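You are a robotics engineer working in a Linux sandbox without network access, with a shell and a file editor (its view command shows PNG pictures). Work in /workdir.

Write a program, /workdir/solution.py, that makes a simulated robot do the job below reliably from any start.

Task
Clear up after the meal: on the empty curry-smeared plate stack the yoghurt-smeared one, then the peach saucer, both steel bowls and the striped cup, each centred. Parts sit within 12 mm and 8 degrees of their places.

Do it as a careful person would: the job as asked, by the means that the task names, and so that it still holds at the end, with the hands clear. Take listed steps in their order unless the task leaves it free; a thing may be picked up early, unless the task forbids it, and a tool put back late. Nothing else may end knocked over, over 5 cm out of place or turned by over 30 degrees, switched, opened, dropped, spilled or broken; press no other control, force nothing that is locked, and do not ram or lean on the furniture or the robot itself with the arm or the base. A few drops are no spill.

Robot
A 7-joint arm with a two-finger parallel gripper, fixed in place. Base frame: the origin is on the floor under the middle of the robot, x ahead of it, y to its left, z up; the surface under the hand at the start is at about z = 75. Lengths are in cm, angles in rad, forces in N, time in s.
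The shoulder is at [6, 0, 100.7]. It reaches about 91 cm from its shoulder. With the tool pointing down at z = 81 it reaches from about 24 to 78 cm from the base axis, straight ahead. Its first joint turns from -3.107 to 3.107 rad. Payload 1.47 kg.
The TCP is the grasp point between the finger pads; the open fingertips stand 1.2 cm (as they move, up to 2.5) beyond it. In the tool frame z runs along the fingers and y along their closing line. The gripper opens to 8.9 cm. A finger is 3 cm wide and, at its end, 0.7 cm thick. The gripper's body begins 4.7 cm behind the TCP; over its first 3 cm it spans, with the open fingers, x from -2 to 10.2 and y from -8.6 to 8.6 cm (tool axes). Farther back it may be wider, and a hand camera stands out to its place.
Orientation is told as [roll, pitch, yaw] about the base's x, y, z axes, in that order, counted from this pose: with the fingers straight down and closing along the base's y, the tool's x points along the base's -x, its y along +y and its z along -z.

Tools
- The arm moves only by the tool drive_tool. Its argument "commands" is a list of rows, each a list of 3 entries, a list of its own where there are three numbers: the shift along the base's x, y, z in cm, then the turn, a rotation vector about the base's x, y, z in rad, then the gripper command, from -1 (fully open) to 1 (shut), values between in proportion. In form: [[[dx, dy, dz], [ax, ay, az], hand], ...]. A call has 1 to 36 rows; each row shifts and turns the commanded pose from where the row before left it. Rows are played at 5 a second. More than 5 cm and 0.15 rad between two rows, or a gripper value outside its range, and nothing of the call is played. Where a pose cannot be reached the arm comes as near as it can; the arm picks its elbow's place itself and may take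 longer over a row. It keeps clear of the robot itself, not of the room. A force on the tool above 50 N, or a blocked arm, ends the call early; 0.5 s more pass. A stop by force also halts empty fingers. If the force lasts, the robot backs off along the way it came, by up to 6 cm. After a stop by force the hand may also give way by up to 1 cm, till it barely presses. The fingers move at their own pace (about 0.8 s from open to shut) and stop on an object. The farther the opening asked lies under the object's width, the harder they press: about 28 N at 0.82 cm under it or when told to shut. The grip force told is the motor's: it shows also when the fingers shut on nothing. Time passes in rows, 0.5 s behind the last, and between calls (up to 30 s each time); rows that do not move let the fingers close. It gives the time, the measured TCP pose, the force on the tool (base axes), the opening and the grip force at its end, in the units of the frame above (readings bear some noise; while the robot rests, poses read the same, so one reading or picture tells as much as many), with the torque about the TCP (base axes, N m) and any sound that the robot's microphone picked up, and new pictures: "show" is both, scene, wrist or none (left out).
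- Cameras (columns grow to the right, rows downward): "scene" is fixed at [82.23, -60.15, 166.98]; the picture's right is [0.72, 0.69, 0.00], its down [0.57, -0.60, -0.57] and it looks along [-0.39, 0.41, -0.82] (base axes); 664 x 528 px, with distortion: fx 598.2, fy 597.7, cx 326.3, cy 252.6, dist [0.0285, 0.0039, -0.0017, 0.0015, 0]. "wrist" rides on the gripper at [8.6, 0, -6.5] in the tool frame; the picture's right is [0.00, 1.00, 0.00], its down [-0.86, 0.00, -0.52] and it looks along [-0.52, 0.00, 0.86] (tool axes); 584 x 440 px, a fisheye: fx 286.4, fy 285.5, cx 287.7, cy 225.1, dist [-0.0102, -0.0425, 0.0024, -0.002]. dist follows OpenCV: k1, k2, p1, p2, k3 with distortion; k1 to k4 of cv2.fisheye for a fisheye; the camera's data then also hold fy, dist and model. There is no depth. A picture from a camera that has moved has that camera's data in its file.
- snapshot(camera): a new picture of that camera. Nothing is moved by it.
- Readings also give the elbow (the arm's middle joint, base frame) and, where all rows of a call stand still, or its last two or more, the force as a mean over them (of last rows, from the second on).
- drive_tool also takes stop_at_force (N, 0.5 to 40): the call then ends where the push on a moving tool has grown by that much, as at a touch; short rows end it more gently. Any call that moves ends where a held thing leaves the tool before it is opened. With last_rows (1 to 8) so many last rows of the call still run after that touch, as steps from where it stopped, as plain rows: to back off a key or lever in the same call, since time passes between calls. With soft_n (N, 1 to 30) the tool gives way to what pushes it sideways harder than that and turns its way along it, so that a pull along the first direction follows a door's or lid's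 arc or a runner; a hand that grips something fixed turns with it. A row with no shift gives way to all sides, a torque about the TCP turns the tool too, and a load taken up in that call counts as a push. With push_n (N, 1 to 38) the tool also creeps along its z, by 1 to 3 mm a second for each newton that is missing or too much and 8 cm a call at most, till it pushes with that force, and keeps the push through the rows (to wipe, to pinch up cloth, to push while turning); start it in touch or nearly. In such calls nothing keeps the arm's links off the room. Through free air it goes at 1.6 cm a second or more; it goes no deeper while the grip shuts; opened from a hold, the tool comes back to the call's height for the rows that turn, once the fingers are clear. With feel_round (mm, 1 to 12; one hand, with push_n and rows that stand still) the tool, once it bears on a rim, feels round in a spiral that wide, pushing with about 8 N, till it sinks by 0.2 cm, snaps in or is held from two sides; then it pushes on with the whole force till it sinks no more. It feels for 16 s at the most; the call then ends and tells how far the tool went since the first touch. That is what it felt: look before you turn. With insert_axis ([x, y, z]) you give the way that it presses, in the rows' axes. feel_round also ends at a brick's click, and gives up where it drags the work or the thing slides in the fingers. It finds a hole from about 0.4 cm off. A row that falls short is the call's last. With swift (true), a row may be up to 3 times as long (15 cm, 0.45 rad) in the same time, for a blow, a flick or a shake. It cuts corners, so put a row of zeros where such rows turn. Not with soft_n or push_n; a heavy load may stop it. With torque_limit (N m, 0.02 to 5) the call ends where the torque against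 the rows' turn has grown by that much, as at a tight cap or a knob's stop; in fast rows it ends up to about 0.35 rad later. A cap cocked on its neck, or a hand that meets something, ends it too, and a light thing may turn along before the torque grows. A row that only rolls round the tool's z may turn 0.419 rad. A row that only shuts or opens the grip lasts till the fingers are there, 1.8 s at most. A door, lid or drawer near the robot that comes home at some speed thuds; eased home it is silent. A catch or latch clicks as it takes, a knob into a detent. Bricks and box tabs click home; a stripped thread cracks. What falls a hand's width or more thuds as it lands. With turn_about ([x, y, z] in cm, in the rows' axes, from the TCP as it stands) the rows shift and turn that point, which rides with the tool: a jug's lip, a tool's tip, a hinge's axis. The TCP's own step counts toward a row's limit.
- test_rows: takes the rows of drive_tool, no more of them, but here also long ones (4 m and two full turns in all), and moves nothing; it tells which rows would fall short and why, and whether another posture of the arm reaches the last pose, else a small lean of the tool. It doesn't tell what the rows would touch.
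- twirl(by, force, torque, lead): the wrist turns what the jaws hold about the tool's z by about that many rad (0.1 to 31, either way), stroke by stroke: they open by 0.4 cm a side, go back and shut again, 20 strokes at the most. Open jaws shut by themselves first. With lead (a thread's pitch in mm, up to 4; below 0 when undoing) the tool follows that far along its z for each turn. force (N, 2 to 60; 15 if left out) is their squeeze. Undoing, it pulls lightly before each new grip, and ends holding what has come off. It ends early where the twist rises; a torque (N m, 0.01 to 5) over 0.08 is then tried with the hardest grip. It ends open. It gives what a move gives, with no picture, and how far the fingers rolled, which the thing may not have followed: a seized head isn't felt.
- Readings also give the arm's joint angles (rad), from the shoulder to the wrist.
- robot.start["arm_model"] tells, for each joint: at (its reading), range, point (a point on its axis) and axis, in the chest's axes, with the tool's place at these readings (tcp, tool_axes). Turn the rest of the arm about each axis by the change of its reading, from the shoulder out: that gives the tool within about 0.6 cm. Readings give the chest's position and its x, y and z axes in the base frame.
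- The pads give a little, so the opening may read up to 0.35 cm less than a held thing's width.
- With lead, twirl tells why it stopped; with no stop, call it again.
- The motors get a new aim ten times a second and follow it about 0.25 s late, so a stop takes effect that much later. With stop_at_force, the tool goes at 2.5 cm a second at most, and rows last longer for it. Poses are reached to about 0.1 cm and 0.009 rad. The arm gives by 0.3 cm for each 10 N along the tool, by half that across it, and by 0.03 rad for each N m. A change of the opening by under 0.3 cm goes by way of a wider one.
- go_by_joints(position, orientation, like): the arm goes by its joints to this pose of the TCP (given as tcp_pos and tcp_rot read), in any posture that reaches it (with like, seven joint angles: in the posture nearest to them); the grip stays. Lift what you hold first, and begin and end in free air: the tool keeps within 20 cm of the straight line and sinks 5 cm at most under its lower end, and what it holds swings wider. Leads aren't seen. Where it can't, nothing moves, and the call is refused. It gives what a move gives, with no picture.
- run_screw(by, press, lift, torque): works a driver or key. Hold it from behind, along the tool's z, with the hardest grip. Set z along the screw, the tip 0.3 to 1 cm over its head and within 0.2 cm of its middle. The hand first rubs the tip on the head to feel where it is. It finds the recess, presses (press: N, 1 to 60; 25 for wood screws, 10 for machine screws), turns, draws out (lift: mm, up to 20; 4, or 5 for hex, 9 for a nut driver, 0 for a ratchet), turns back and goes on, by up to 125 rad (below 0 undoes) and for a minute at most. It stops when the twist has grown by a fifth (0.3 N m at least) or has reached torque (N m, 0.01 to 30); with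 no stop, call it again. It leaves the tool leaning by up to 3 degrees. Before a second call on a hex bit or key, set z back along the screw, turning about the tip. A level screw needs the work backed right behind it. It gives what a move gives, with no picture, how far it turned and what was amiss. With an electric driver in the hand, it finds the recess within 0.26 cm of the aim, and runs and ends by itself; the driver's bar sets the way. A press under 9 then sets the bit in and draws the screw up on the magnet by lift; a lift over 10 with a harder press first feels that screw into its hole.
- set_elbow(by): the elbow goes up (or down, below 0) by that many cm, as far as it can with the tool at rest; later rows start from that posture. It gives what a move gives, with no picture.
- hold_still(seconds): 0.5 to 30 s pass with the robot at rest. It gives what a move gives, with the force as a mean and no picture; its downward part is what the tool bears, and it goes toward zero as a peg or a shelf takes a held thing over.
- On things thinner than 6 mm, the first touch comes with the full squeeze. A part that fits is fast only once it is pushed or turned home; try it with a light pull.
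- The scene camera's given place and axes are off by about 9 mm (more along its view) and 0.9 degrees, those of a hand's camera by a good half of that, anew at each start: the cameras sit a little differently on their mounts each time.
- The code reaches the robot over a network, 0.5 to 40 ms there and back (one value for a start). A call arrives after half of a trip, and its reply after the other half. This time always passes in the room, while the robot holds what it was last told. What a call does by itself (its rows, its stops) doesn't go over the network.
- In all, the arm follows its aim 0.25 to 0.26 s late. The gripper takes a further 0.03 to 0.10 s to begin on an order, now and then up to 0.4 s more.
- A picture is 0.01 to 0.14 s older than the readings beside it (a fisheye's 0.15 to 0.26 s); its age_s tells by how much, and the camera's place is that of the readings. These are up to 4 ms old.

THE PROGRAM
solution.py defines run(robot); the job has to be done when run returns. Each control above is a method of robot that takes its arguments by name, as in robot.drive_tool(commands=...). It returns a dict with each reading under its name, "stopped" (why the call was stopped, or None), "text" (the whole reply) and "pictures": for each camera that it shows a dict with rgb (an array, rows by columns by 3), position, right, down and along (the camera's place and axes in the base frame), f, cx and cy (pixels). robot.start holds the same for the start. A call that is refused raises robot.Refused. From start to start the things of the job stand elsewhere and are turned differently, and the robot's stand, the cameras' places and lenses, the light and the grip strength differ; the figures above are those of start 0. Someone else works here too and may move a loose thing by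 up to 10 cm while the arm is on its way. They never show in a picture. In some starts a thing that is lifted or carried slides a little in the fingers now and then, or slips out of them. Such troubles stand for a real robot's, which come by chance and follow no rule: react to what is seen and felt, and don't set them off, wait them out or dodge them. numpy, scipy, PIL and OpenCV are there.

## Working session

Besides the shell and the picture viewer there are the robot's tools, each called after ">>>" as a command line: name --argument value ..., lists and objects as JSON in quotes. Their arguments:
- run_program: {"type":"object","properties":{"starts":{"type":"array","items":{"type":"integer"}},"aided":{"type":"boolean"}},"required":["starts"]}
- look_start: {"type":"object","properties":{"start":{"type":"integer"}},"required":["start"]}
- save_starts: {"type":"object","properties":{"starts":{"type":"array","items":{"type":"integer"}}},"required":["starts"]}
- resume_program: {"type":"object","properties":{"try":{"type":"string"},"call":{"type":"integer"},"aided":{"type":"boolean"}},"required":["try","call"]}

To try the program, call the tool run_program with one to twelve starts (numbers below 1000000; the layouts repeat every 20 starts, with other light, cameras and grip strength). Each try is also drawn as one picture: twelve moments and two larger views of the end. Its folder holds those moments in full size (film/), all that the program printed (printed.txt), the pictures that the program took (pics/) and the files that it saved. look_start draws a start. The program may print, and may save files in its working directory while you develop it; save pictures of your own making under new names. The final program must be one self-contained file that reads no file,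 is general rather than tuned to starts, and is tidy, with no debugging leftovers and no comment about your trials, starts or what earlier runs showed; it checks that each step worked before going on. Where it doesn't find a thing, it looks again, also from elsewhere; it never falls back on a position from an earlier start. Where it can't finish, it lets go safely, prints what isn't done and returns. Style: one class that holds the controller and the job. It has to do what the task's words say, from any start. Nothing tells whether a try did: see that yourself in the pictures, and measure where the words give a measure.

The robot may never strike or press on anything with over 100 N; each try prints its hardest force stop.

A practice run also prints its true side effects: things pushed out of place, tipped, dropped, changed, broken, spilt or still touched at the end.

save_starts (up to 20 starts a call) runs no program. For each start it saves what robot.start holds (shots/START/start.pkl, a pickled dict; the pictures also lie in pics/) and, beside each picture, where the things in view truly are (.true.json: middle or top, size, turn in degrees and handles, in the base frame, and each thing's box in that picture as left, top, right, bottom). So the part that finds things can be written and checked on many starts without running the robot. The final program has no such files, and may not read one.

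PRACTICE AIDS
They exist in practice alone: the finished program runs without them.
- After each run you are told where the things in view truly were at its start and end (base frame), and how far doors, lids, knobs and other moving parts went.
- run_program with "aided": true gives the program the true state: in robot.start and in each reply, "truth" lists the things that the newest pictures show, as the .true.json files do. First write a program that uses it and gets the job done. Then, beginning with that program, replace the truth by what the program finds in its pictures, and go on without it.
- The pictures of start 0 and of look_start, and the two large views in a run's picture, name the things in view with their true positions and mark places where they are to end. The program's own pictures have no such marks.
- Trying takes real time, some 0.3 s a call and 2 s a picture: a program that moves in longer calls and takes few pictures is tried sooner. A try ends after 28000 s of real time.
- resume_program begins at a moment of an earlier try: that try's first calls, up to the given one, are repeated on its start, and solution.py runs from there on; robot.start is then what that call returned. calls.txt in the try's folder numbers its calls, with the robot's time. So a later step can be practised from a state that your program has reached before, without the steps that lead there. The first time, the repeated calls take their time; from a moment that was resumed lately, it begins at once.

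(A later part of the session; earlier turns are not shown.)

```bash
cd /workdir && cat src/a_head.py src/b_see.py
```

```text
"""Stack the dishes of a finished meal on the empty curry plate.

Everything is found with the hand camera, by round rims of known size and colour; the same rims
tell how the camera sits on its mount. Plates, saucer and bowls are pinched at the rim with the
hand leaning along the wall, and the cup is gripped across. Each dish is measured in the hand,
set down by touch, and measured again on the stack.
Lengths are in cm and angles in rad, in the base frame. A step that fails raises RuntimeError.
"""
from contextlib import suppress
from types import SimpleNamespace as Record

import cv2
import numpy as np
from scipy.ndimage import gaussian_filter1d
from scipy.optimize import least_squares
from scipy.sparse import coo_matrix
from scipy.sparse.csgraph import dijkstra
from scipy.spatial import ConvexHull
from scipy.spatial.transform import Rotation

rad = np.radians
TABLE = 75.0
UP = np.array([0.0, 0.0, 1.0])
LEVEL = np.array([1.0, 1.0, 0.0])
HEADINGS = np.arange(24) * rad(15)
TOOL_DOWN = np.diag([-1.0, 1.0, -1.0])
CAMERA_PLACE = np.array([8.6, 0.0, -6.5])
CAMERA_AXES = np.array([[0, 1, 0], [-0.856, 0, -0.517], [-0.517, 0, 0.856]])  # right, down, along
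OPEN = 8.9
APPROACH, HOVER = 3.5, 7.0  # the last way to a grip along the fingers, and the descent before it
DISH_FLOOR = 0.45
HEMMED_IN, TOO_TIGHT = 500, 5000  # costs of a grip: with under 1 cm to spare, and touching something
MAST = (-7.5, 18.3, 3.5, 0.0, 200.0)  # the pole on the robot's own stand

# From logarithmic colours to tones: brightness, red over green, green over blue.
TONES = np.float32([[1 / 3, 1 / 3, 1 / 3], [1, -1, 0], [0, 1, -1]]).T
ANY_EDGE = np.float32([5.4, 8, 8])


def kind_of(name, radius, height, foot, line=None, edge=None, tone=None, rings=(0.7, 0.8, 0.9),
            handle=(), parts=(), **grip):
    """What is known of a kind of thing.

    radius and height are the rim's. Its edge shows at the radius line, where the tones change
    outward as edge says (None: in any way); tone is the colour on rings at these shares of line.
    handle and parts are upright cylinders: (reach toward the handle, radius, bottom, top), counted
    from the rim's middle.
    """
    return Record(name=name, radius=radius, height=height, foot=foot, line=line, edge=edge, tone=tone,
                  rings=rings, handle=handle, parts=parts, **grip)


# A pinch: the hand's lean from upright, the opening, and the outer fingertip's place (radius,
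# height). draw is how far the fingers pull the rim in, sag how far the dish then hangs, held the
# openings that mean a hold, and dip how far its free side is lowered to set it down with the force
# press. release lists steps of the outer fingertip (outward, up, lean, opening). nest is how much
# higher the next dish of this kind stands in it.
PLATE = kind_of(
    "plate", 9.25, 2.52, 6.1, line=9.05, edge=(-3.6, 0, 0), tone=(-0.1, 0.0, 0.04),
    rings=(0.85, 0.89, 0.93), nest=0.6, lean=rad(54), gap=2.0, tip=(7.25, 0.8), draw=0.4, sag=rad(11),
    held=(0.12, 1.4), dip=rad(8), press=2,
    release=[(0, 0.1, 0, 2.0), (2.4, 0.7, rad(-22), 3.5), (1.5, 0.6, 0, 3.5), (0, 4, 0, 3.5)])
SAUCER = kind_of(
    "saucer", 6.95, 1.95, 4.2, line=6.98, edge=(0, -6, 0), tone=(-0.3, 0.25, 0.19),
    lean=rad(45), gap=2.0, tip=(6.05, 0.65), draw=0.2, sag=rad(13),
    held=(0.12, 1.2), dip=rad(5), press=2,
    release=[(0, 0.1, 0, 1.8), (1.6, 0.9, rad(-20), 3.0), (1.0, 1.0, 0, 3.0), (0, 4, 0, 3.0)])
BOWL = kind_of(
    "bowl", 4.8, 2.84, 2.9, line=4.76, tone=(-0.75, 0.03, 0.04), nest=0.7,
    lean=rad(32), gap=2.0, tip=(4.4, 0.7), draw=0.0, sag=rad(-2),
    held=(0.12, 1.2), dip=0.0, press=2,
    release=[(0, 0.1, 0, 2.0), (1.0, 1.2, rad(-10), 2.6), (0.8, 1.2, 0, 2.6), (0, 4, 0, 2.6)])
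CUP = kind_of(
    "cup", 3.6, 6.9, 2.6, line=3.3, edge=(4, -2, -3), tone=(-0.65, 0.1, 0.17),
    handle=[(4.4, 0.3, -0.7, -0.2), (5.0, 0.3, -0.7, -0.2), (5.5, 0.3, -1.1, -0.4), (5.9, 0.3, -2.8, -0.6)],
    lean=rad(22), gap=OPEN, tip=None, sag=0.0, held=(6.0, 7.8), dip=0.0, press=5, release=None)
FULL_PLATE = kind_of("plate with food", 9.25, 2.75, 6.1, parts=[(0, 5, 0, 2.5)])
BREAD_BOWL = kind_of("bread bowl", 9.9, 4.4, 6.0, line=9.75, tone=(-0.3, 0.08, 0.12))
TEAL_JUG = kind_of(
    "teal jug", 7.6, 22.1, 7.0, line=7.5, tone=(-0.1, 0.04, 0.09),
    handle=[(9.6, 1.0, -2.8, -1.4), (11.4, 1.0, -4.5, -2), (11.8, 1.0, -9, -4.5), (11.5, 1.0, -13, -9),
            (10.4, 1.0, -16, -13), (8.8, 1.0, -17.2, -15.5)],
    parts=[(0, 2.5, 0, 1.7), (-8.5, 2.5, -4, 0)])
PINK_JUG = kind_of(
    "pink jug", 8.4, 24.4, 8.3, line=8.2, edge=(0, -7, 3), tone=(-0.1, 0.33, -0.09),
    handle=[(10.2, 1.4, -2.8, -1), (12, 1.4, -5, -2), (13.2, 1.4, -10, -5), (13, 1.4, -15, -10),
            (11.8, 1.4, -18.5, -15), (9.8, 1.4, -20, -18)],
    parts=[(0, 6.5, 0, 2), (-8.2, 2, -4, 0)])
PINK_PATCH = kind_of("part of the toothpick holder", 1.8, 2.9, 1.8)

DISH_NAMES = [kind.name for kind in (PLATE, SAUCER, BOWL, CUP)]
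ORDER = ["curry plate", "yoghurt plate", "peach saucer", "first steel bowl", "second steel bowl",
         "striped cup"]
WANTED = [(PLATE, 2), (SAUCER, 1), (BOWL, 2), (CUP, 1), (TEAL_JUG, 1), (PINK_JUG, 1)]


# ---------------------------------------------------------------- geometry

def heading(angle):
    angle = np.asarray(angle, float)
    return np.stack([np.cos(angle), np.sin(angle), np.zeros_like(angle)], -1)


def turn(vector):
    return Rotation.from_rotvec(vector).as_matrix()


def spin(angle):
    """Rotation about the vertical, for one angle or many."""
    return turn(np.asarray(angle, float)[..., None] * UP)


def unit(vector):
    return vector / np.linalg.norm(vector, axis=-1, keepdims=True)


def upright_to(normal):
    """The least rotation that takes the vertical to normal."""
    axis = np.cross(UP, normal)
    size = np.linalg.norm(axis, axis=-1, keepdims=True)
    return turn(axis * np.arctan2(size, normal[..., 2:]) / (size + 1e-12))


def tilt_of(normal):
    return float(np.arccos(np.clip(normal[2], -1, 1)))


def apart(a, b):
    """Level distance between two points."""
    return float(np.hypot(a[0] - b[0], a[1] - b[1]))


def step_between(pose, other):
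    """The shift and the rotation vector that lead from one (place, axes) to another."""
    return other[0] - pose[0], Rotation.from_matrix(other[1] @ pose[1].T).as_rotvec()


def fingertip_reach(gap):
    """How far the fingertips stand beyond the TCP; they swing on 5.5 cm links."""
    return np.sqrt(5.5 ** 2 - (gap / 2 - 0.9) ** 2) - 3.0


def hand_spheres(places, axes, gap):
    """The hand as spheres: their middles for many tool poses, and their radii."""
    half = [(0, gap / 2 + 0.2, 0.6, 1.4), (0, gap / 2 + 0.9, -2.0, 1.6),
            (0, 3.9 + 0.37 * gap, -4.8, 1.4), (0, 3.6 + 0.37 * gap, -7.5, 1.6), (0, 1.8, -7.5, 2.9)]
    middle = [(0, 0, -11.5, 4.7), (-4.5, 0, -10, 2.8), (0, 0, -16, 4.6), (0, 0, -21, 5.0),
              (0, 0, -26, 5.2), (8.8, 0, -7.5, 2.6), (6, 0, -11.5, 2.2)]
    spheres = np.array(half + [(x, -y, z, r) for x, y, z, r in half] + middle)
    return places[:, None] + spheres[:, :3] @ axes.transpose(0, 2, 1), spheres[:, 3]


def gap_to(posts, points, radius, half_height=0.0):
    """Least distances of spheres, or of level discs of some thickness, from upright cylinders.

    posts has rows (x, y, radius, bottom, top).
    """
    least = np.full(points.shape[:-1], np.inf)
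    for x, y, size, bottom, top in posts:
        side = np.hypot(points[..., 0] - x, points[..., 1] - y) - size - (radius if half_height else 0)
        over = np.maximum(points[..., 2] - top, bottom - points[..., 2]) - half_height
        outside = np.hypot(np.maximum(side, 0), np.maximum(over, 0))
        least = np.minimum(least, outside + np.minimum(np.maximum(side, over), 0))
    return least if half_height else least - radius


def lift_over(posts, bottoms, radius):
    """How far level discs must rise to pass over upright cylinders, with a ramp round each."""
    side = np.hypot(bottoms[:, 0, None] - posts[:, 0], bottoms[:, 1, None] - posts[:, 1]) - posts[:, 2]
    ramp = 0.9 * np.maximum(0, side - radius - 1.5)
    return (posts[:, 4] + 1.5 - ramp - bottoms[:, 2, None]).max(1, initial=0)


def crowding(room, spare):
    """What it costs to come within room of things, and within spare of a joint's limit."""
    cost = 1.5 * np.maximum(0, 4 - room) ** 2 + 100 * np.maximum(0, 1.2 - room) + 1000 * np.maximum(0, -room)
    return np.where((room > -1) & (spare > 0), cost + 30 * np.maximum(0, 0.3 - spare), np.inf)


def cheapest_way(grid, start_costs, goal_costs):
    """The cost and the nodes of the best way through a carry map."""
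    size = grid.cost.size
    tails, heads, weights = [np.full(len(grid.starts), size)], [grid.starts], [start_costs + 1e-6]
    for step in np.array(list(np.ndindex(3, 3, 3))) - 1:
        if step.any():
            tails.append(grid.index[1:-1, 1:-1].ravel())
            heads.append(np.roll(grid.index, -step, (0, 1, 2))[1:-1, 1:-1].ravel())
            length = np.linalg.norm(step * [grid.pitch, 2.0, 2.0])
            weights.append(length * (grid.cost[tails[-1]] + grid.cost[heads[-1]]) / 2)
    tails, heads, weights = (np.concatenate(part) for part in (tails, heads, weights))
    keep = np.isfinite(weights)
    graph = coo_matrix((weights[keep], (tails[keep], heads[keep])), shape=(size + 1, size + 1))
    total, before = dijkstra(graph.tocsr(), indices=size, return_predecessors=True)
    total = total[grid.goals] + goal_costs
    way = [grid.goals[total.argmin()]]
    while np.isfinite(total.min()) and before[way[0]] != size:
        way.insert(0, before[way[0]])
    return total.min(), way


def grip_in_dish(kind, side):
    """Pose of the tool, counted from the rim's middle, that takes a dish with the fingers along x.

    For a pinch side tells which finger is the outer one, for a grip across which way the hand leans.
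    """
    if kind.tip is None:
        return -1.2 * UP, turn([side * kind.lean, 0, 0]) @ spin(-np.pi / 2) @ TOOL_DOWN
    out = np.array([np.cos(kind.lean), 0, -np.sin(kind.lean)])
    along = np.array([-np.sin(kind.lean), 0, -np.cos(kind.lean)])
    axes = np.column_stack([np.cross(side * out, along), side * out, along])
    tip = np.array([kind.tip[0], 0, kind.tip[1] - kind.height])
    return tip - out * kind.gap / 2 - along * fingertip_reach(kind.gap), axes


def hanging(kind, side):
    """Middle and normal of a rim in the tool frame, once the fingers have shut and lifted it."""
    place, axes = grip_in_dish(kind, side)
    if kind.tip is None:
        return -axes.T @ place, axes[2]
    pinch = axes.T @ (kind.radius * heading(0) - place) * [1, 0, 1] - kind.draw * UP
    tool = turn([0, kind.sag, 0]) @ axes
    return pinch - kind.radius * tool[0], tool[2]


def set_down_pose(kind, grip, seat):
    """Tool pose at which a dish, held level by grip, meets seat with the free side of its foot."""
    if not kind.dip:
        return seat + kind.height * UP + grip[0], grip[1]
    out = unit(grip[0] * LEVEL)
    dip = turn(-kind.dip * np.cross(UP, out))
    arm = grip[0] + kind.height * UP + kind.foot * out
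    return seat - kind.foot * out + (dip @ arm[..., None])[..., 0], dip @ grip[1]


def camera_pose(eye, target, roll):
    """Tool poses that put the hand camera at eye, aimed at target, on the side roll of the hand."""
    along = unit(target - eye)
    right = unit(np.cross(along, heading(roll)))
    axes = np.stack([right, np.cross(along, right), along], -1) @ CAMERA_AXES
    axes = Rotation.from_matrix(axes).as_matrix()
    return eye - axes @ CAMERA_PLACE, axes


# ---------------------------------------------------------------- pictures

def make_view(picture):
    """A hand-camera picture as tones, with NaN where it shows the hand or nothing."""
    rgb = cv2.GaussianBlur(picture["rgb"].astype(np.float32), (0, 0), 0.7)
    height, width = rgb.shape[:2]
    row, column = np.mgrid[:height, :width]
    value = rgb.max(2)
    hand = ((value < 0.27 * np.percentile(value, 85)) & (row > 0.55 * height)).astype(np.uint8)
    hand = cv2.dilate(cv2.morphologyEx(hand, cv2.MORPH_OPEN, np.ones((7, 7))), np.ones((9, 9)))
    rim = np.hypot(column - picture["cx"], row - picture["cy"]) > 0.48 * width
    colour = np.log(rgb + 12) @ TONES
    colour[(hand > 0) | rim | (row > 0.91 * height)] = np.nan
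    given = np.array(picture["position"]), np.array([picture[k] for k in ("right", "down", "along")])
    return Record(colour=colour, given=given, eye=given[0], axes=given[1], dist=picture["dist"],
                  focal=np.array([picture["f"], picture["fy"]]),
                  middle=np.array([picture["cx"], picture["cy"]]))


def mounted(given, mount):
    """Place and axes of a camera that sits off its given pose by mount (shift, turn)."""
    return given[0] + mount[:3] @ given[1], turn(mount[3:]).T @ given[1]


def project(view, points):
    """Pixels of points in the fisheye picture."""
    local = (points - view.eye) @ view.axes.T
    side = np.hypot(local[..., 0], local[..., 1]) + 1e-9
    angle = np.arctan2(side, local[..., 2])
    bent = angle * np.polyval([*view.dist[::-1], 1], np.minimum(angle, 1.25) ** 2)
    return local[..., :2] * (bent / side)[..., None] * view.focal + view.middle


def colours_at(view, pixels):
    where = pixels.reshape(-1, pixels.shape[-2], 2).astype(np.float32)
    found = cv2.remap(view.colour, where, None, cv2.INTER_LINEAR, borderValue=(np.nan,) * 3)
    return found.reshape(*pixels.shape[:-1], 3)


def level_grid(centre, reach, pitch):
    steps = np.arange(-reach, reach, pitch)
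    x, y = np.meshgrid(steps, steps)
    return centre + np.stack([x, y, 0 * x], -1)


def circle(centre, normal, radius, count=120):
    return centre + radius * heading(np.arange(count) * 2 * np.pi / count) @ upright_to(normal).T


def hidden(eye, points, things):
    """Which points lie behind one of the things."""
    rays, result = points - eye, np.zeros(points.shape[:-1], bool)
    for thing in things:
        kind = thing.kind
        for share in np.linspace(0, 1, 2 + int(kind.height / 3)):
            middle = thing.centre - share * kind.height * thing.normal - eye
            far = (middle @ thing.normal) / (rays @ thing.normal + 1e-9)
            off = np.linalg.norm(far[..., None] * rays - middle, axis=-1)
            result |= (far > 0) & (far < 0.99) & (off < kind.radius + share * (kind.foot - kind.radius) + 0.2)
    return result


def freedom(level, rise=0.0, tilt=0.0):
    """The ways in which a rim may lie off a guess: rows of (shift, turn), sized as is likely."""
    rows = np.diag([level, level, rise, tilt, tilt, 0.0])
    return rows[rows.any(1)]


def play_in_hand(place, axes, centre):
    """The ways in which a held rim may have slid or swung between the fingers."""
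    swings = axes.T * rad([5, 6, 2])[:, None]
    slides = axes.T * np.array([0.2, 0.15, 0.3])[:, None]
    return np.block([[np.cross(swings, centre - place - 1.5 * axes[:, 2]), swings], [slides, 0 * slides]])


def edge_strength(kind, across, along):
    """How much a change of colour, outward across a line and along it, looks like this kind's rim."""
    size, stray = (np.linalg.norm(step * ANY_EDGE, axis=-1) for step in (across, along))
    straight = size ** 2 / (size ** 2 + 3 * stray ** 2 + 1e-9)
    if kind.edge is not None:
        size = np.maximum(across @ np.float32(kind.edge), 0)
    return size, np.tanh(size ** 1.5) * straight


def rim_candidates(view, kind, around, reach, normal=UP, count=4):
    """Middles of the best circles of this kind's size in a plane through around."""
    pitch = 0.3
    grid = around + level_grid(0, reach + kind.radius, pitch) @ upright_to(normal).T
    plan = colours_at(view, project(view, grid))
    slope_x, slope_y = (cv2.Sobel(plan, cv2.CV_32F, *order, scale=0.25) for order in ((1, 0), (0, 1)))
    margin = int(kind.line / pitch) + 1
    size = len(grid) - 2 * margin
    votes = np.zeros((size, size), np.float32)
    for x, y, _ in heading(np.arange(40) * 2 * np.pi / 40).tolist():
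        left, top = (margin + round(kind.line * part / pitch) for part in (x, y))
        dx, dy = (slope[top:top + size, left:left + size] for slope in (slope_x, slope_y))
        votes += np.nan_to_num(edge_strength(kind, x * dx + y * dy, y * dx - x * dy)[1]) / 40
    votes -= cv2.blur(votes, (9, 9))
    peaks = np.argwhere((votes == cv2.dilate(votes, np.ones((9, 9)))) & (votes > 0.05))
    peaks = peaks[np.argsort(-votes[tuple(peaks.T)])[:count]]
    return grid[tuple(peaks.T + margin)]


def rim_table(view, kind, centre, normal, ways, others, width):
    """Edges on lines across the rim's picture, and how fast each of the ways moves the rim along them."""
    points = circle(centre, normal, kind.line)
    pixels = project(view, points)
    pitch = np.clip(22 / np.linalg.norm(points - view.eye, axis=1, keepdims=True), 1, 2.2)
    tangent = pitch * unit(np.roll(pixels, -1, 0) - np.roll(pixels, 1, 0))
    outward = tangent[:, ::-1] * [1, -1]
    outward *= np.sign(((pixels - pixels.mean(0)) * outward).sum())
    lines = pixels[:, None] + np.arange(-width - 2, width + 3)[:, None] * outward[:, None]
    behind, profile, ahead = (colours_at(view, lines + k * tangent[:, None]) for k in (-2, 0, 2))
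    profile = (behind + profile + ahead) / 3
    size, strength = edge_strength(kind, 1.5 * (profile[:, 2:] - profile[:, :-2]),
                                   0.75 * (ahead - behind)[:, 1:-1])
    crest = (size[:, 1:-1] >= size[:, 2:]) & (size[:, 1:-1] > size[:, :-2])
    seen = np.isfinite(size[:, width + 1]) & ~hidden(view.eye, points, others)
    moves = ways[:, None, :3] + np.cross(ways[:, None, 3:], points - centre)
    rates = ((project(view, points + 0.01 * moves) - pixels) * outward / pitch ** 2).sum(-1) / 0.01
    return np.where(crest, np.nan_to_num(strength[:, 1:-1]), 0)[seen], rates[:, seen]


def fit_rim(views, kind, centre, normal, ways, others=()):
    """Fit a rim to its edge in the views, by a random search that narrows down.

    Gives the rim with its score (0 to 1) and the share of it that others and the hand left in sight.
    """
    def tables(width):
        parts = [rim_table(view, kind, centre, normal, ways, others, width) for view in views]
        return np.vstack([part[0] for part in parts]), np.hstack([part[1] for part in parts])

    random, total = np.random.default_rng(0), np.zeros(len(ways))
    for spread in (1.0, 0.2):
        strength, rates = tables(40)
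        if len(strength) < 15:
            break
        mean, cover = 0 * total, np.eye(len(total)) * spread ** 2
        for _ in range(7):
            tries = random.multivariate_normal(mean, cover, 40 * len(total) ** 2)
            blur = np.clip(0.25 * np.sqrt((rates * (cover @ rates)).sum(0).mean()), 0.9, 3.0)
            table = gaussian_filter1d(strength, blur, axis=1, mode="constant") * 2.5 * blur
            at = np.clip(np.rint(tries @ rates).astype(int) + 40, 0, 80)
            gain = table[np.arange(len(table)), at].sum(1) - ((tries + total) ** 2).sum(1)
            best = tries[np.argsort(-gain)[:6 * len(total)]]
            mean, cover = best[:2 * len(total)].mean(0), 2 * np.cov(best.T) + 1e-6 * np.eye(len(total))
        total += mean
        move = mean @ ways
        centre, normal = centre + move[:3], turn(move[3:]) @ normal
    strength = tables(1)[0]
    return Record(centre=centre, normal=normal, score=strength.max(1).sum() / max(len(strength), 15),
                  seen=len(strength) / 120 / len(views))


def inner_tone(views, kind, rim, shares, others=()):
    """The median tone on rings inside a rim; NaN if they aren't in sight."""
    points = np.array([circle(rim.centre, rim.normal, share * kind.line, 24) for share in shares])
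    tones = np.vstack([colours_at(view, project(view, points))[~hidden(view.eye, points, others)]
                       for view in views])
    tones = tones[np.isfinite(tones[:, 0])]
    return np.median(tones, 0) if len(tones) else np.full(3, np.nan)


def likeness(tone, expected):
    """How well a tone fits the expected one, 0 to 1."""
    room = np.array([0.5, 0.04, 0.04]) + 0.25 * np.hypot(*expected[1:]) * np.array([0, 1, 1])
    return float(np.nan_to_num(np.exp(-0.5 * (((tone - expected) / room) ** 4).sum())))


def smear(view, plate, others):
    """How much creamier a patch on the plate's floor is than the rest of it; NaN if unseen."""
    points = level_grid(plate.centre - (PLATE.height - 0.45) * UP, 4.5, 0.15)
    tones = cv2.blur(colours_at(view, project(view, points)), (5, 5))
    floor = np.linalg.norm(points - points.mean((0, 1)), axis=-1) < 4.3
    seen = floor & np.isfinite(tones[..., 0]) & ~hidden(view.eye, points, others)
    if seen.sum() < 0.9 * floor.sum():
        return np.nan
    tones = tones[seen] - np.median(tones[seen], 0)
    return np.percentile(np.minimum(tones[:, 2], tones[:, 0] / 2), 97)


def handle_evidence(view, thing, others, angles):
    """For each direction, how much of the handle would lie on a stripe of its width in the picture."""
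    reach, radius, bottom, top = np.array(thing.kind.handle).T
    along = np.linspace(0, len(reach) - 1, 16)
    reach, height = (np.interp(along, np.arange(len(part)), part) for part in (reach, (bottom + top) / 2))
    lean = upright_to(thing.normal).T
    points = thing.centre + (reach[:, None] * heading(angles)[:, None] + height[:, None] * UP) @ lean
    aside = (1.3 * radius[0] + 0.25) * heading(angles + np.pi / 2)[:, None] @ lean
    left, on, right = (colours_at(view, project(view, points + k * aside)) * ANY_EDGE for k in (-1, 0, 1))
    stripe = np.linalg.norm(on - (left + right) / 2, axis=-1) - np.linalg.norm(left - right, axis=-1) / 2
    unseen = hidden(view.eye, points, [thing, *others]) | np.isnan(stripe)
    return np.where(unseen, 0, np.tanh(np.maximum(stripe, 0)) - 0.1).mean(1)
```

```bash
cd /workdir && cat src/c_arm.py
```

```text
class DishStacker:
    """The arm's controller and the job."""

    def __init__(self, robot):
        self.robot = robot
        self.reading = robot.start
        self.aim = self.pose()
        self.opening = OPEN
        self.mount = np.zeros(6)  # how the hand camera sits off its given pose
        self.white = np.zeros(3)  # the tone of white in this light
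        self.views, self.landmarks = [], []
        self.things, self.dishes = [], []  # all on the table; the stack's dishes, lowest first
        self.outline = None  # the edges of the area that the things stand in
        self.disturbed = False  # whether a mishap may have shifted the dishes on the stack
        self.refused = []  # postures that the robot wouldn't take
        self.floor = TABLE + 28  # the empty hand stays above this till the tall things are known
        self.random = np.random.default_rng(0)
        model, chest = robot.start["arm_model"], np.array(robot.start["chest position"])
        self.model = Record(
            at=np.array(model["at"]), range=np.array(model["range"]),
            point=np.array(model["point"]) + chest, axis=unit(np.array(model["axis"])),
            tcp=np.array(model["tcp"]) + chest, tool=np.array(model["tool_axes"]).T)
        self.shoulder = self.model.point[0]

    # ------------------------------------------------------------ the arm's model

    def forward(self, joints):
        """TCP, tool axes, and each joint's point and axis, for many postures."""
        model = self.model
        rot, shift = np.tile(np.eye(3), (len(joints), 1, 1)), np.zeros((len(joints), 3))
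        points, axes = [], []
        for point, axis, angle in zip(model.point, model.axis, (joints - model.at).T):
            points.append(rot @ point + shift)
            axes.append(rot @ axis)
            rot = rot @ turn(angle[:, None] * axis)
            shift = points[-1] - rot @ point
        return rot @ model.tcp + shift, rot @ model.tool, np.stack(points, 1), np.stack(axes, 1)

    def postures(self, places, axes, by_rows=False):
        """Elbow-up joint angles for many tool poses, and the room to their limits (below 0: none)."""
        wrist = places - 25 * axes[:, :, 2] - self.shoulder
        joints = np.tile([0, 0.2, 0, 1.8, 0, 1.3, 0], (len(places), 1))
        joints[:, 0] = np.arctan2(wrist[:, 1], wrist[:, 0])
        free = [0, 1, 3, 4, 5]
        for _ in range(14):
            tcp, tool, points, shafts = self.forward(joints)
            error = np.hstack([(places - tcp) / 30, np.cross(tool[:, :, 2], axes[:, :, 2])])
            swing = np.cross(shafts[:, free], tool[:, None, :, 2])
            jacobian = np.concatenate([np.cross(shafts[:, free], (tcp[:, None] - points[:, free])) / 30,
                                       np.cross(tool[:, None, :, 2], swing)], 2)
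            normal = jacobian @ jacobian.transpose(0, 2, 1) + 1e-3 * np.eye(5)
            step = np.linalg.solve(normal, jacobian @ error[:, :, None])[:, :, 0]
            joints[:, free] += step * np.minimum(1, 0.6 / (abs(step).max(1, keepdims=True) + 1e-9))
            joints[:, 3] = np.clip(joints[:, 3], 0.3, 3.15)
        tcp, tool, _, _ = self.forward(joints)
        joints[:, 6] = np.arctan2((axes[:, :, 0] * tool[:, :, 1]).sum(1),
                                  (axes[:, :, 0] * tool[:, :, 0]).sum(1))
        miss = np.linalg.norm(np.hstack([(places - tcp) / 10, tool[:, :, 2] - axes[:, :, 2]]), axis=1)
        return joints, np.where(miss < 0.01, self.joint_room(joints, by_rows), -1.0)

    def joint_room(self, joints, by_rows=False):
        """The least room to a joint's limit, a stretched elbow, a straight wrist or a refused posture.

        A move by rows needs more, as the robot picks its own posture there.
        """
        low, high = self.model.range.T
        room = np.minimum(joints - low, high - joints) - 0.04
        room[:, 3] = np.minimum(room[:, 3], joints[:, 3] - 0.4)
        room[:, 5] = np.minimum(room[:, 5], joints[:, 5] - 0.2)
        if by_rows:
            room[:, 5:] -= [0.1, 0.3]
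        return np.column_stack([room] + [abs(joints - posture).max(1) - 0.15
                                         for posture in self.refused]).min(1)

    def clearance(self, joints, posts, gap, floor):
        """Least distance of the arm from the posts, the table and the robot's own column and mast."""
        tcp, tool, points, shafts = self.forward(joints)
        hand, radii = hand_spheres(tcp, tool, gap)
        back = np.array([0, 8, 16, 24, 32.0])
        forearm = points[:, 4, None] - shafts[:, 4, None] * back[:, None]
        upper = points[:, 1, None] + shafts[:, 2, None] * np.array([[14.0], [24.0]])
        centres = np.hstack([hand, forearm, points[:, 3, None], upper])
        radii = np.r_[radii, 7.5, 7.5, 6.0, 6.0, 7.5, 8.5, 6.5, 6.5]
        column = np.array([[*self.shoulder[:2], 5.0, 0, self.shoulder[2] + 7]])
        least = gap_to(column, centres[:, :-7], radii[:-7]).min(1)
        least = np.minimum(least, gap_to(column, points[:, 4], 9.5))
        least = np.minimum(least, (centres[:, :, 2] - radii)[:, :-2].min(1) - floor)
        return np.minimum(least, gap_to([*posts, MAST], centres, radii).min(1))

    def posts(self, without=()):
        """What stands on the table, as upright cylinders (x, y, radius, bottom, top)."""
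        rows = []
        for thing in self.things:
            if any(thing is other for other in without):
                continue
            kind, (x, y, z) = thing.kind, thing.centre
            rows.append((x, y, kind.radius, TABLE, z + kind.radius * np.sin(tilt_of(thing.normal))))
            for reach, radius, bottom, top in [*kind.handle, *kind.parts]:
                rows += [(x + reach * way[0], y + reach * way[1], radius, z + bottom, z + top)
                         for way in heading(thing.handles)]
        return np.unique(np.reshape(rows, (-1, 5)), axis=0)

    # ------------------------------------------------------------ moving

    def pose(self):
        axes = Rotation.from_euler("xyz", self.reading["tcp_rot"]).as_matrix() @ TOOL_DOWN
        return np.array(self.reading["tcp_pos"], float), axes

    def joints(self):
        return np.array(self.reading["joint angles"], float)

    def command(self, name, **arguments):
        try:
            self.reading = getattr(self.robot, name)(**arguments)
        except self.robot.Refused as refusal:
            raise RuntimeError(f"the robot refused a move ({refusal})") from None
        return self.reading

    def drive(self, steps, pace=2.0, rest=0, **guard):
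        """Go in straight lines through steps of (place, axes, opening), pace cm a row.

        Tells whether the move ended at a touch that was asked for with stop_at_force.
        """
        rows = []
        for place, axes, opening in steps:
            shift, twist = step_between(self.aim, (place, axes))
            count = 1 + int(max(np.linalg.norm(shift) / pace,
                                np.linalg.norm(twist) / min(0.14, 0.1 * pace)))
            for gap in np.linspace(self.opening, opening, count + 1)[1:]:
                rows.append([(shift / count).tolist(), (twist / count).tolist(), 1 - 2 * gap / OPEN])
            self.aim, self.opening = (place, axes), opening
        rows += [[[0, 0, 0], [0, 0, 0], 1 - 2 * self.opening / OPEN]] * rest
        for first in range(0, len(rows), 36):
            reply = self.command("drive_tool", commands=rows[first:first + 36], **guard)
            short = any(key.startswith("out of reach") for key in reply)
            if reply["stopped"] or short:
                self.aim = self.pose()
                if "as much as was asked" in (reply["stopped"] or ""):
                    return True
                raise RuntimeError(reply["stopped"] or "a pose was out of reach")
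        return False

    def first_short(self, poses):
        """The number of the first of these poses that a drive through them would miss, or None."""
        steps = map(step_between, [self.aim, *poses], poses)
        rows = [[shift.tolist(), twist.tolist(), 1 - 2 * self.opening / OPEN] for shift, twist in steps]
        with suppress(self.robot.Refused):
            verdict = self.robot.test_rows(commands=rows[:36]).get("would fall short")
            if verdict:
                return int(verdict.split()[1].strip(",")) - 1
        return None

    def raise_elbow(self):
        """Bring the elbow back up if a move by rows has swung it aside."""
        place, axes = self.pose()
        both = np.vstack([self.joints(), self.postures(place[None], axes[None])[0]])
        now, high = self.forward(both)[2][:, 3, 2]
        if high - now > 4:
            self.command("set_elbow", by=float(high - now))

    def shift(self, by, **how):
        return self.drive([(self.aim[0] + by, self.aim[1], self.opening)], **how)

    def set_opening(self, gap):
        self.opening = gap
        self.drive([], rest=4)

    def hop(self, joints, place=None, axes=None):
        """One short move by the joints, to a posture and the pose that goes with it."""
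        if place is None:
            place, axes = (part[0] for part in self.forward(joints[None])[:2])
        angles = Rotation.from_matrix(axes @ TOOL_DOWN).as_euler("xyz")
        try:
            reply = self.command("go_by_joints", position=place.tolist(),
                                 orientation=angles.tolist(), like=joints.tolist())
        except RuntimeError:
            self.refused.append(joints)
            raise
        self.aim = self.pose() if reply["stopped"] else (place, axes)
        if reply["stopped"]:
            raise RuntimeError(reply["stopped"])

    def travel(self, place, axes):
        """Take the empty hand to a pose, round and over all that stands on the table."""
        goal, spare = self.postures(place[None], axes[None])
        if spare[0] < 0:
            raise RuntimeError("a pose is out of reach")
        self.raise_elbow()
        ends = np.vstack([self.joints(), goal])
        posts = self.posts()
        nodes = np.vstack([ends, self.stopovers(ends, place, axes)])
        room = self.clearance(nodes, posts, self.opening, self.floor)
        if room[1] < 0:
            raise RuntimeError("there is no room for the arm at a pose")
        weights = np.array([1.5, 1.5, 1, 1, 0.5, 0.5, 0.25])
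        cost = np.linalg.norm((nodes[:, None] - nodes) * weights, axis=2) + 0.15
        cost[room < min(3.0, room[:2].min())] = np.inf
        checked = set()
        while True:
            total, before = dijkstra(cost, indices=0, return_predecessors=True)
            if not np.isfinite(total[1]):
                raise RuntimeError("there is no free way to a pose")
            way = [1]
            while way[0]:
                way.insert(0, before[way[0]])
            legs = set(zip(way, way[1:]))
            if legs <= checked:
                break
            for a, b in legs - checked:
                share = np.linspace(0, 1, 30)
                need = np.minimum(3.5, np.minimum(room[a] + 10 * share, room[b] + 10 * (1 - share)))
                between = np.linspace(nodes[a], nodes[b], 30)
                if (self.clearance(between, posts, self.opening, self.floor) < need - 0.5).any():
                    cost[a, b] = np.inf
                checked.add((a, b))
        stops = []
        for a, b in zip(way, way[1:]):
            count = 1 + int(abs((nodes[b] - nodes[a]) * weights).max() / 0.9)
            stops.extend(np.linspace(nodes[a], nodes[b], count + 1)[1:])
        for joints in stops[:-1]:
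            self.hop(joints)
        self.hop(goal[0], place, axes)

    def stopovers(self, ends, place, axes):
        """Postures round the present one, over both ends of a journey, and high between them."""
        here = self.pose()
        places, turns = [], []
        for point, tool in (here, (place, axes)):
            inward = unit((self.shoulder - point) * LEVEL)
            for rise in (5, 10, 16, 23, 30):
                for pull in (0, 8, 16):
                    places.append(point + rise * UP + pull * inward)
                    turns.append(tool)
        near, spare = self.postures(np.array(places), np.array(turns))
        high = ends[0] + (ends[1] - ends[0]) * self.random.uniform(-0.1, 1.1, (40, 1))
        high[:, 1:6] = [-0.2, 0, 1.5, 0, 1.8] + self.random.uniform(-0.3, 0.3, (40, 5)) * [1, 0, 1, 1, 1]
        round_about = ends[0] + self.random.uniform(-0.5, 0.5, (30, 7))
        inside = ((round_about > self.model.range[:, 0] + 0.1) & (round_about < self.model.range[:, 1] - 0.1))
        return np.vstack([near[spare > 0], high[self.joint_room(high) > 0], round_about[inside.all(1)]])

    def viewpoint(self, target, distance, slant, unlike):
        """The best free pose from which the hand camera sees target otherwise than the views in unlike."""
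        grid = np.meshgrid(np.arange(0, 6.2, rad(30)), np.arange(0, 6.2, rad(30)),
                           slant + rad([0, 15, 30]), distance + np.array([0, 7, 15.0]))
        bearing, roll, slants, far = (part.ravel() for part in grid)
        eyes = target + far[:, None] * (np.sin(slants)[:, None] * heading(bearing)
                                        + np.cos(slants)[:, None] * UP)
        places, axes = camera_pose(eyes, target + 0.15 * far[:, None] * -heading(roll), roll)
        joints, spare = self.postures(places, axes)
        posts = self.posts()
        room = self.clearance(joints, posts, self.opening, self.floor)
        cost = np.linalg.norm((joints - self.joints()) * [1, 1, 0, 1, 0.5, 0.5, 0.25], axis=1)
        cost += 4 * (slants - slant) + 0.12 * (far - distance) + np.maximum(0, 6 - room)
        cost += 3 * np.maximum(0, 0.3 - spare) + 2 * np.maximum(0, axes[:, 2, 2] + 0.7)
        tall = posts[posts[:, 4] > TABLE + 12]
        sight = np.linspace(eyes, target, 12)[:-2]
        cost += 1.5 * np.maximum(0, 5 - gap_to(tall, sight, 0.0).min(0))
        for view in unlike:
            between = np.arccos(np.clip(unit(eyes - target) @ unit(view.eye - target), -1, 1))
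            cost += 8 * np.maximum(0, rad(45) - between) + 0.8 * axes[:, :, 1] @ view.axes[0]
        cost[(spare < 0) | (room < 3)] = np.inf
        best = cost.argmin()
        if not np.isfinite(cost[best]):
            raise RuntimeError("there is no place to look from")
        return places[best], axes[best]

    # ------------------------------------------------------------ planning a carry

    def carry_map(self, dish, grip, goal):
        """A grid of ways to hold the level dish between its place and goal, with their costs.

        The dish keeps low, rising only over what is in its way, and stays among the things seen
        on the table, so that it would land on the table if it slipped.
        """
        kind, start = dish.kind, dish.centre
        along = heading(np.arctan2(goal[1] - start[1], goal[0] - start[0]))
        count = round(apart(start, goal) / 2.5)
        pitch = apart(start, goal) / count if count else 2.5
        ahead, aside = 5, 6 + count // 2
        i, j, k = np.mgrid[-ahead:count + ahead + 1, -aside:aside + 1, :len(HEADINGS)]
        spots = (start * LEVEL + (TABLE + kind.height) * UP
                 + np.outer(i * pitch, along) + np.outer(j * 2.0, np.cross(UP, along)))
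        turns = spin(HEADINGS)[k.ravel()]
        places, axes = spots + turns @ grip[0], turns @ grip[1]
        gap = 1.0 if kind.tip else OPEN

        low = self.posts(without=[dish] + [thing for thing in self.things if thing.kind.height > 12])
        tall = self.posts(without=[thing for thing in self.things if thing.kind.height <= 12])
        hand, radii = hand_spheres(places, axes, gap)
        gone = np.linalg.norm((spots - dish.origin) * LEVEL, axis=1)
        slide = np.minimum(0.5 + 0.3 * gone, max(1.5, 0.3 * kind.radius))  # how far it may sink in the grip
        lift = np.maximum(np.minimum(3.3, 2.4 + 0.15 * gone),
                          lift_over(low, spots - np.outer(kind.height + slide, UP), kind.foot))
        for n, radius in enumerate(radii):
            lift = np.maximum(lift, lift_over(low, hand[:, n] - (radius - 0.5) * UP, 0.6 * radius))
        spots, places = (part + np.outer(lift, UP) for part in (spots, places))

        joints, spare = self.postures(places, axes, by_rows=True)
        width = max([kind.radius] + [part[0] for part in kind.handle])
        room = np.minimum(gap_to(tall, spots - 0.5 * UP, width, 0.5),
                          self.clearance(joints, tall, gap, TABLE - 5))
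        cost = 1 + 0.3 * (lift - 2.4) ** 2 + crowding(room, spare) + self.straying(spots)
        index = np.arange(cost.size).reshape(i.shape)
        return Record(spots=spots, places=places, axes=axes, room=room, cost=cost, index=index, pitch=pitch,
                      starts=index[ahead, aside], goals=index[ahead + count, aside])

    def straying(self, spots):
        """The cost of being outside the area that the things stand in."""
        outside = (spots[:, :2] @ self.outline[:, :2].T + self.outline[:, 2]).max(-1)
        return 0.15 * np.maximum(0, outside - 1) ** 2 + 2 * np.maximum(0, outside - 4) ** 2

    def pose_costs(self, poses, posts, by_rows=False):
        """For each heading, the cost of the worst of some (places, axes, opening) poses."""
        worst = 0.0
        for places, axes, gap in poses:
            joints, spare = self.postures(places, axes, by_rows)
            hand, radii = hand_spheres(places, axes, gap)
            spare[(hand[:, :, 2] - radii).min(1) < TABLE] = -1
            worst = np.maximum(worst, crowding(self.clearance(joints, posts, gap, TABLE - 5), spare))
        return 10 * worst

    def set_down_costs(self, dish, grip, seat):
        """The cost of setting the dish on seat and letting go, for each heading."""
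        kind, turns = dish.kind, spin(HEADINGS)
        places, axes = set_down_pose(kind, (turns @ grip[0], turns @ grip[1]), seat)
        poses = [(places + 0.5 * UP, axes, kind.gap), (places + 8 * UP, axes, kind.gap)]
        if kind.release:
            out = unit(turns @ grip[0] * LEVEL)
            lean = sum(step[2] for step in kind.release)
            poses.append((places + 2.5 * out + 3 * UP, turn(lean * np.cross(UP, out)) @ axes, 3.5))
        return self.pose_costs(poses, self.posts(without=self.with_those_under(dish, seat)), by_rows=True)

    def with_those_under(self, dish, place):
        """A dish, and those of the stack on which it rests when it is at place."""
        lower = self.dishes[:dish.rank]
        return [dish] + [other for other in lower if apart(other.centre, place) < PLATE.radius]

    def seat(self, dish):
        """Where the middle of a dish's foot belongs: between the stack's axis and the dish under it."""
        under = self.dishes[dish.rank - 1]
        step = under.kind.nest if under.kind is dish.kind else DISH_FLOOR
        middle = (self.dishes[0].centre + under.centre) / 2
        return middle * LEVEL + (under.centre[2] - under.kind.height + step) * UP

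    def on_stack(self, dish):
        return apart(dish.centre, self.seat(dish)) < PLATE.radius

    def grip_costs(self, dish, centre, side):
        """For each heading, the cost of bringing the fingers round a dish that stands at centre."""
        kind, turns = dish.kind, upright_to(dish.normal) @ spin(HEADINGS)
        place, axes = grip_in_dish(kind, side)
        places, tools = centre + turns @ place, turns @ axes
        back = places - APPROACH * tools[:, :, 2]
        return self.pose_costs([(part, tools, kind.gap) for part in (places, back, back + HOVER * UP)],
                               self.posts(without=self.with_those_under(dish, centre)))

    def choose_grip(self, dish):
        """The best way to take a dish, given the room at both ends and between: (cost, heading, side)."""
        kind, seat = dish.kind, self.seat(dish)
        choices = []
        for side in (1, -1) if kind.tip else (0, 1, -1):
            costs = self.grip_costs(dish, dish.centre, side)
            for failed in dish.failed:
                costs += 5000 * np.maximum(0, np.cos(HEADINGS - failed) - 0.7)
            if kind.handle:
                across = abs(np.cos(HEADINGS[:, None] - dish.handles)).max(1)
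                costs += np.where(across < 0.75, 100 * across ** 2 + 40 * abs(side), np.inf)
            elif self.on_stack(dish):  # a finger gets under the side that overhangs
                overhang = (dish.centre - seat) * LEVEL
                costs += 40 * (np.linalg.norm(overhang) - heading(HEADINGS) @ overhang)
            tool = turn([0, kind.sag, 0]) @ grip_in_dish(kind, side)[1]
            grip = -tool @ hanging(kind, side)[0], tool
            grid = self.carry_map(dish, grip, seat)
            grid.cost[grid.starts] = np.minimum(grid.cost[grid.starts], 200)
            total, way = cheapest_way(grid, costs, self.set_down_costs(dish, grip, seat))
            first = way[0] % len(HEADINGS)
            choices.append((total, costs[first] if np.isfinite(total) else np.inf, HEADINGS[first], side))
        return min(choices)[1:]

    def freer_spot(self, dish):
        """The place to which a hemmed-in dish is best slid, and the cost of taking it from there."""
        kind = dish.kind
        shifts = np.vstack([far * heading(HEADINGS[::2]) for far in (3, 5.5, 8)])
        ways = dish.centre - kind.height / 2 * UP + np.linspace(0, 1, 6)[:, None, None] * shifts
        room = gap_to(self.posts(without=[dish]), ways, kind.radius, kind.height / 2)
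        costs = 15 * np.linalg.norm(shifts, axis=1) + 50 * self.straying(ways[-1])
        costs += 10 * crowding(room[-1], 1.0)
        costs[room.min(0) < np.minimum(1.5, room[0] - 0.1)] = np.inf
        for n in np.flatnonzero(np.isfinite(costs)):
            costs[n] += min(self.grip_costs(dish, dish.centre + shifts[n], side).min() for side in (1, -1))
        return dish.centre + shifts[costs.argmin()], costs.min()
```

```bash
cd /workdir && cat src/d_find.py
```

```text
    # ------------------------------------------------------------ finding things

    def look(self):
        view = make_view(self.robot.snapshot(camera="wrist")["pictures"]["wrist"])
        view.eye, view.axes = mounted(view.given, self.mount)
        return view

    def look_at(self, target, distance=24.0, slant=rad(28)):
        """Two pictures of a place, from different sides."""
        views = []
        for _ in range(2):
            self.travel(*self.viewpoint(target, distance, slant, views))
            views.append(self.look())
        self.views += views
        self.review(views)
        return views

    def others(self, thing):
        """What may hide a thing: all but itself and the dishes that belong under it."""
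        return [other for other in self.things if other is not thing and other.rank >= thing.rank]

    def measure(self, views, kind, centre, normal, ways, others=()):
        """A fitted rim, with its quality (0 to 1) by edge and colour; a near hand may shade it."""
        rim = fit_rim(views, kind, centre, normal, ways, others)
        tone = inner_tone(views, kind, rim, kind.rings, others) - self.white
        if np.linalg.norm(views[0].eye - centre) < 22:
            tone[0] += np.clip(kind.tone[0] - tone[0], 0, 0.6)
        rim.quality = rim.score * likeness(tone, np.array(kind.tone)) * min(1.0, rim.seen / 0.3)
        return rim

    def sightings(self, views, kind, around, reach, others=()):
        """Groups of rims of a kind that the views show in one place each, the surest first."""
        groups = []
        for view in views:
            middle = view.eye * LEVEL + (TABLE + kind.height) * UP if around is None else around
            span = min(reach, 1.1 * (view.eye[2] - middle[2]) + apart(view.eye, middle))
            for centre in rim_candidates(view, kind, middle, span):
                rim = self.measure([view], kind, centre, UP, freedom(0.4, 0.6), others)
                rim.view, rim.weight = view, rim.quality ** 2 * rim.seen
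                if rim.quality > 0.3:
                    near = [group for group in groups if apart(group[0].centre, rim.centre) < 2.5]
                    if not near:
                        groups.append([rim])
                    elif near[0][-1].view is not view:
                        near[0].append(rim)
        return sorted(groups, key=lambda group: -sum(rim.weight for rim in group))

    def note_landmark(self, thing, view, rim):
        """Keep a clear sighting of a dish that stands on the table, to tell the camera's mount."""
        if thing.kind.name in DISH_NAMES and rim.quality > 0.45 and rim.seen > 0.7:
            if not thing.landmark:
                self.landmarks.append((TABLE + thing.kind.height, thing.landmark))
            thing.landmark.append((view.given, view.axes @ (rim.centre - view.eye)))

    def calibrate(self, views):
        """Find the camera's mount at which all sightings of each landmark agree."""
        def misfit(mount):
            errors = [mount / [0.6, 0.6, 0.9, 0.008, 0.008, 0.008]]
            for height, sightings in self.landmarks:
                poses = [mounted(given, mount) for given, _ in sightings]
                rays = np.array([local @ axes for (_, local), (_, axes) in zip(sightings, poses)])
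                seen = np.array([eye for eye, _ in poses]) + rays - height * UP
                size = np.linalg.norm(rays, axis=1)[:, None, None]
                weight = np.eye(3) - 0.7 * rays[:, :, None] * rays[:, None] / size ** 2
                weight /= 0.03 + 0.003 * size
                target = (weight @ seen[:, :, None]).ravel()
                design = weight[:, :, :2].reshape(-1, 2)
                errors.append(target - design @ np.linalg.lstsq(design, target, rcond=None)[0])
            return np.concatenate(errors)

        self.mount = least_squares(misfit, self.mount, loss="soft_l1", x_scale="jac").x
        for view in views:
            view.eye, view.axes = mounted(view.given, self.mount)

    def sweep(self, middle, radius, span):
        """Pictures from high over the table, on an arc round the robot."""
        side = -1 if self.joints()[6] > 0 else 1
        bearings = middle + side * (np.arange(-span, span + 0.01, 0.4) - 0.1)
        if abs(bearings[0] - self.joints()[0]) > abs(bearings[-1] - self.joints()[0]):
            bearings = bearings[::-1]
        first = len(self.views)
        for bearing in bearings:
            eye = self.shoulder * LEVEL + radius * heading(bearing) + (TABLE + 50) * UP
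            try:
                self.travel(*camera_pose(eye, eye - UP, bearing + side * np.pi / 2))
            except RuntimeError:
                continue
            self.views.append(self.look())
        return self.views[first:]

    def take_stock(self, views):
        """List what the views show on the table; gives the names of the kinds that are missing."""
        tones = np.vstack([view.colour[::4, ::4].reshape(-1, 3) for view in views])
        low, high = np.nanpercentile(tones[:, 0], [70, 95])
        self.white = np.median(tones[(tones[:, 0] > low) & (tones[:, 0] < high)], 0)
        self.things, self.landmarks, missing = [], [], []
        for kind, count in WANTED + [(BREAD_BOWL, 1)]:
            for group in self.sightings(views, kind, None, 55):
                weights = [rim.weight for rim in group]
                centre = np.average([rim.centre for rim in group], 0, weights)
                thing = self.new_thing(kind, centre)
                taken = any(apart(centre, other.centre) < max(kind.radius, other.kind.radius)
                            for other in self.things)
                if taken or sum(weights) < 0.25:
                    continue
                floor = inner_tone([rim.view for rim in group], kind, thing, (0.15, 0.3, 0.45))
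                if kind is PLATE and not np.hypot(*(floor - self.white)[1:]) < 0.12:
                    self.things.append(self.new_thing(FULL_PLATE, centre))
                elif count:
                    count -= 1
                    self.things.append(thing)
                    for rim in group:
                        self.note_landmark(thing, rim.view, rim)
            if count and kind is not BREAD_BOWL:
                missing.append(kind.name)
        self.calibrate(views)
        return missing

    @staticmethod
    def new_thing(kind, centre):
        return Record(name=kind.name, kind=kind, centre=np.r_[centre[:2], TABLE + kind.height],
                      normal=UP, handles=HEADINGS, rank=np.inf, landmark=[], since=0,
                      origin=np.r_[centre[:2], TABLE], gripped=None, in_hand=None, handles_in_hand=None,
                      failed=[], mends=0, slides=0)

    def refine_stock(self):
        """Place all that stands on the table more exactly, with its handles."""
        for thing in self.things:
            if thing.kind.line:
                thing.centre = self.measure(self.views[thing.since:], thing.kind, thing.centre, UP,
                                            freedom(0.5), self.others(thing)).centre
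        for thing in self.things:
            if thing.kind.handle:
                self.find_handle(thing)

    def find_handle(self, thing):
        """Keep every direction in which the handle may well point."""
        angles = np.arange(120) * rad(3)
        evidence = sum(handle_evidence(view, thing, self.others(thing), angles)
                       for view in self.views[thing.since:])
        evidence = gaussian_filter1d(evidence, 0.7, mode="wrap")
        peaks = (evidence >= np.roll(evidence, 1)) & (evidence >= np.roll(evidence, -1))
        likely = angles[peaks & (evidence > 0.7 * evidence.max())]
        thing.handles = likely if evidence.max() > 0.1 else HEADINGS

    def find_holder(self, views):
        """Mark where the bright pink toothpick holder lies."""
        middle = np.mean([thing.centre for thing in self.things], 0) * LEVEL + (TABLE + 1.5) * UP
        points = level_grid(middle, 60, 0.5)
        votes = np.zeros(points.shape[:2])
        for view in views:
            tones = colours_at(view, project(view, points)) - self.white
            pink = (tones[..., 1] > 0.45) & (tones[..., 2] < -0.1)
            votes += np.where(np.isnan(tones[..., 0]), 0, np.where(pink, 1, -0.5))
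        left = points[cv2.erode((votes > 0.7).astype(np.uint8), np.ones((3, 3))) > 0]
        while len(left):
            end = left[np.linalg.norm(left - left.mean(0), axis=1).argmax()]
            centre = left[np.linalg.norm(left - end, axis=1) < 1.8].mean(0)
            self.things.append(self.new_thing(PINK_PATCH, centre))
            left = left[np.linalg.norm(left - centre, axis=1) > 1.8]

    def find(self, thing, views, ways, reach=14.0, askew=False):
        """The rim of a thing, at its last place or within reach of it; None if the views don't show it."""
        kind, others = thing.kind, self.others(thing)
        twins = [other.centre for other in self.things if other.kind is kind and other is not thing]

        def fit(centre, normal, ways=ways):
            rim = self.measure(views, kind, centre, normal, ways, others)
            if any(np.linalg.norm((rim.centre - twin) / [2, 2, 0.3]) < 1 for twin in twins):
                rim.quality = 0.0
            return rim

        rims = [fit(thing.centre, thing.normal)]
        if rims[0].quality < 0.55:
            groups = self.sightings(views, kind, thing.centre, reach, others)
            rims += [fit(group[0].centre, UP) for group in groups]
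        if askew and max(rim.quality for rim in rims) < 0.58:
            for normal in unit(UP + np.r_[0.35 * heading(HEADINGS[::4]), 0.8 * heading(HEADINGS[::2])]):
                around = thing.centre + kind.foot * np.sin(tilt_of(normal)) * UP
                rims += [fit(centre, normal, freedom(0.7, 0.9, rad(6))) for view in views
                         for centre in rim_candidates(view, kind, around, 9, normal, count=1)]
        best = max(rims, key=lambda rim: rim.quality - 0.2 * tilt_of(rim.normal))
        return best if best.quality > 0.4 else None

    def relocate(self, thing, centre, normal=UP, since=None):
        """Note a thing's place; if it has moved, the views before since no longer show it."""
        if apart(centre, thing.centre) > 1.2:
            thing.landmark, thing.failed, thing.handles = [], [], HEADINGS
            thing.since = len(self.views) if since is None else since
        thing.centre, thing.normal = centre, normal

    def review(self, views):
        """Let new pictures improve the camera's mount, and follow dishes that were moved on the table."""
        for thing in self.things:
            kind = thing.kind
            if kind.name not in DISH_NAMES or abs(thing.centre[2] - kind.height - TABLE) > 0.01:
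                continue
            steep = [view for view in views
                     if apart(view.eye, thing.centre) < min(50, 2 * (view.eye[2] - thing.centre[2]))]
            rims = [self.measure([view], kind, thing.centre, UP, freedom(0.5, 0.5), self.others(thing))
                    for view in steep]
            for view, rim in zip(steep, rims):
                if apart(rim.centre, thing.centre) < 1.2:
                    self.note_landmark(thing, view, rim)
            plain = [view for view, rim in zip(steep, rims) if rim.seen > 0.7]
            if plain and max(rim.quality for rim in rims) < 0.3:
                rim = self.find(thing, plain, freedom(0.5))
                if rim and rim.quality > 0.6 and abs(rim.centre[2] - thing.centre[2]) < 0.6:
                    self.relocate(thing, rim.centre * LEVEL + thing.centre * UP)
        self.calibrate(self.views + views)

    def locate(self, dish):
        """Find a dish wherever it now is, looking from farther off and at last over the whole table."""
        standing = (TABLE + dish.kind.height) * UP
        for distance, reach in ((24, 14), (32, 22), (None, 70), (24, 14)):
            first = len(self.views)
            if distance:
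                views = self.look_at(dish.centre, distance)
            else:
                views = self.sweep(self.bearing(), 42, 1.4)
            rim = self.find(dish, views, freedom(0.6, 0.5, rad(4)), reach, askew=bool(distance))
            if rim is None:
                dish.centre, dish.normal = dish.centre * LEVEL + standing, UP
                continue
            far = apart(rim.centre, dish.centre) > 14
            self.relocate(dish, rim.centre, rim.normal, first)
            doubt = 0.3 if apart(rim.centre, self.dishes[0].centre) < PLATE.radius else 0.7
            if abs(rim.centre[2] - standing[2]) < doubt and tilt_of(rim.normal) < rad(6):
                level = fit_rim(views, dish.kind, rim.centre * LEVEL + standing, UP, freedom(0.3),
                                self.others(dish))
                dish.centre, dish.normal, dish.origin = level.centre, UP, level.centre - dish.kind.height * UP
            if distance and not far:
                return views
        raise RuntimeError(f"the {dish.name} isn't to be seen")

    def find_stack(self, dish, views, noise=0.0):
        """Follow the stack under a dish by its upper plate; tells whether the views show it."""
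        plate = self.dishes[min(dish.rank - 1, 1)]
        rim = self.find(plate, views, freedom(0.5, 0.1))
        if rim and apart(rim.centre, plate.centre) > noise:
            shift = (rim.centre - plate.centre) * LEVEL
            for under in self.dishes[:dish.rank]:
                self.relocate(under, under.centre + shift, under.normal)
        return rim is not None
```

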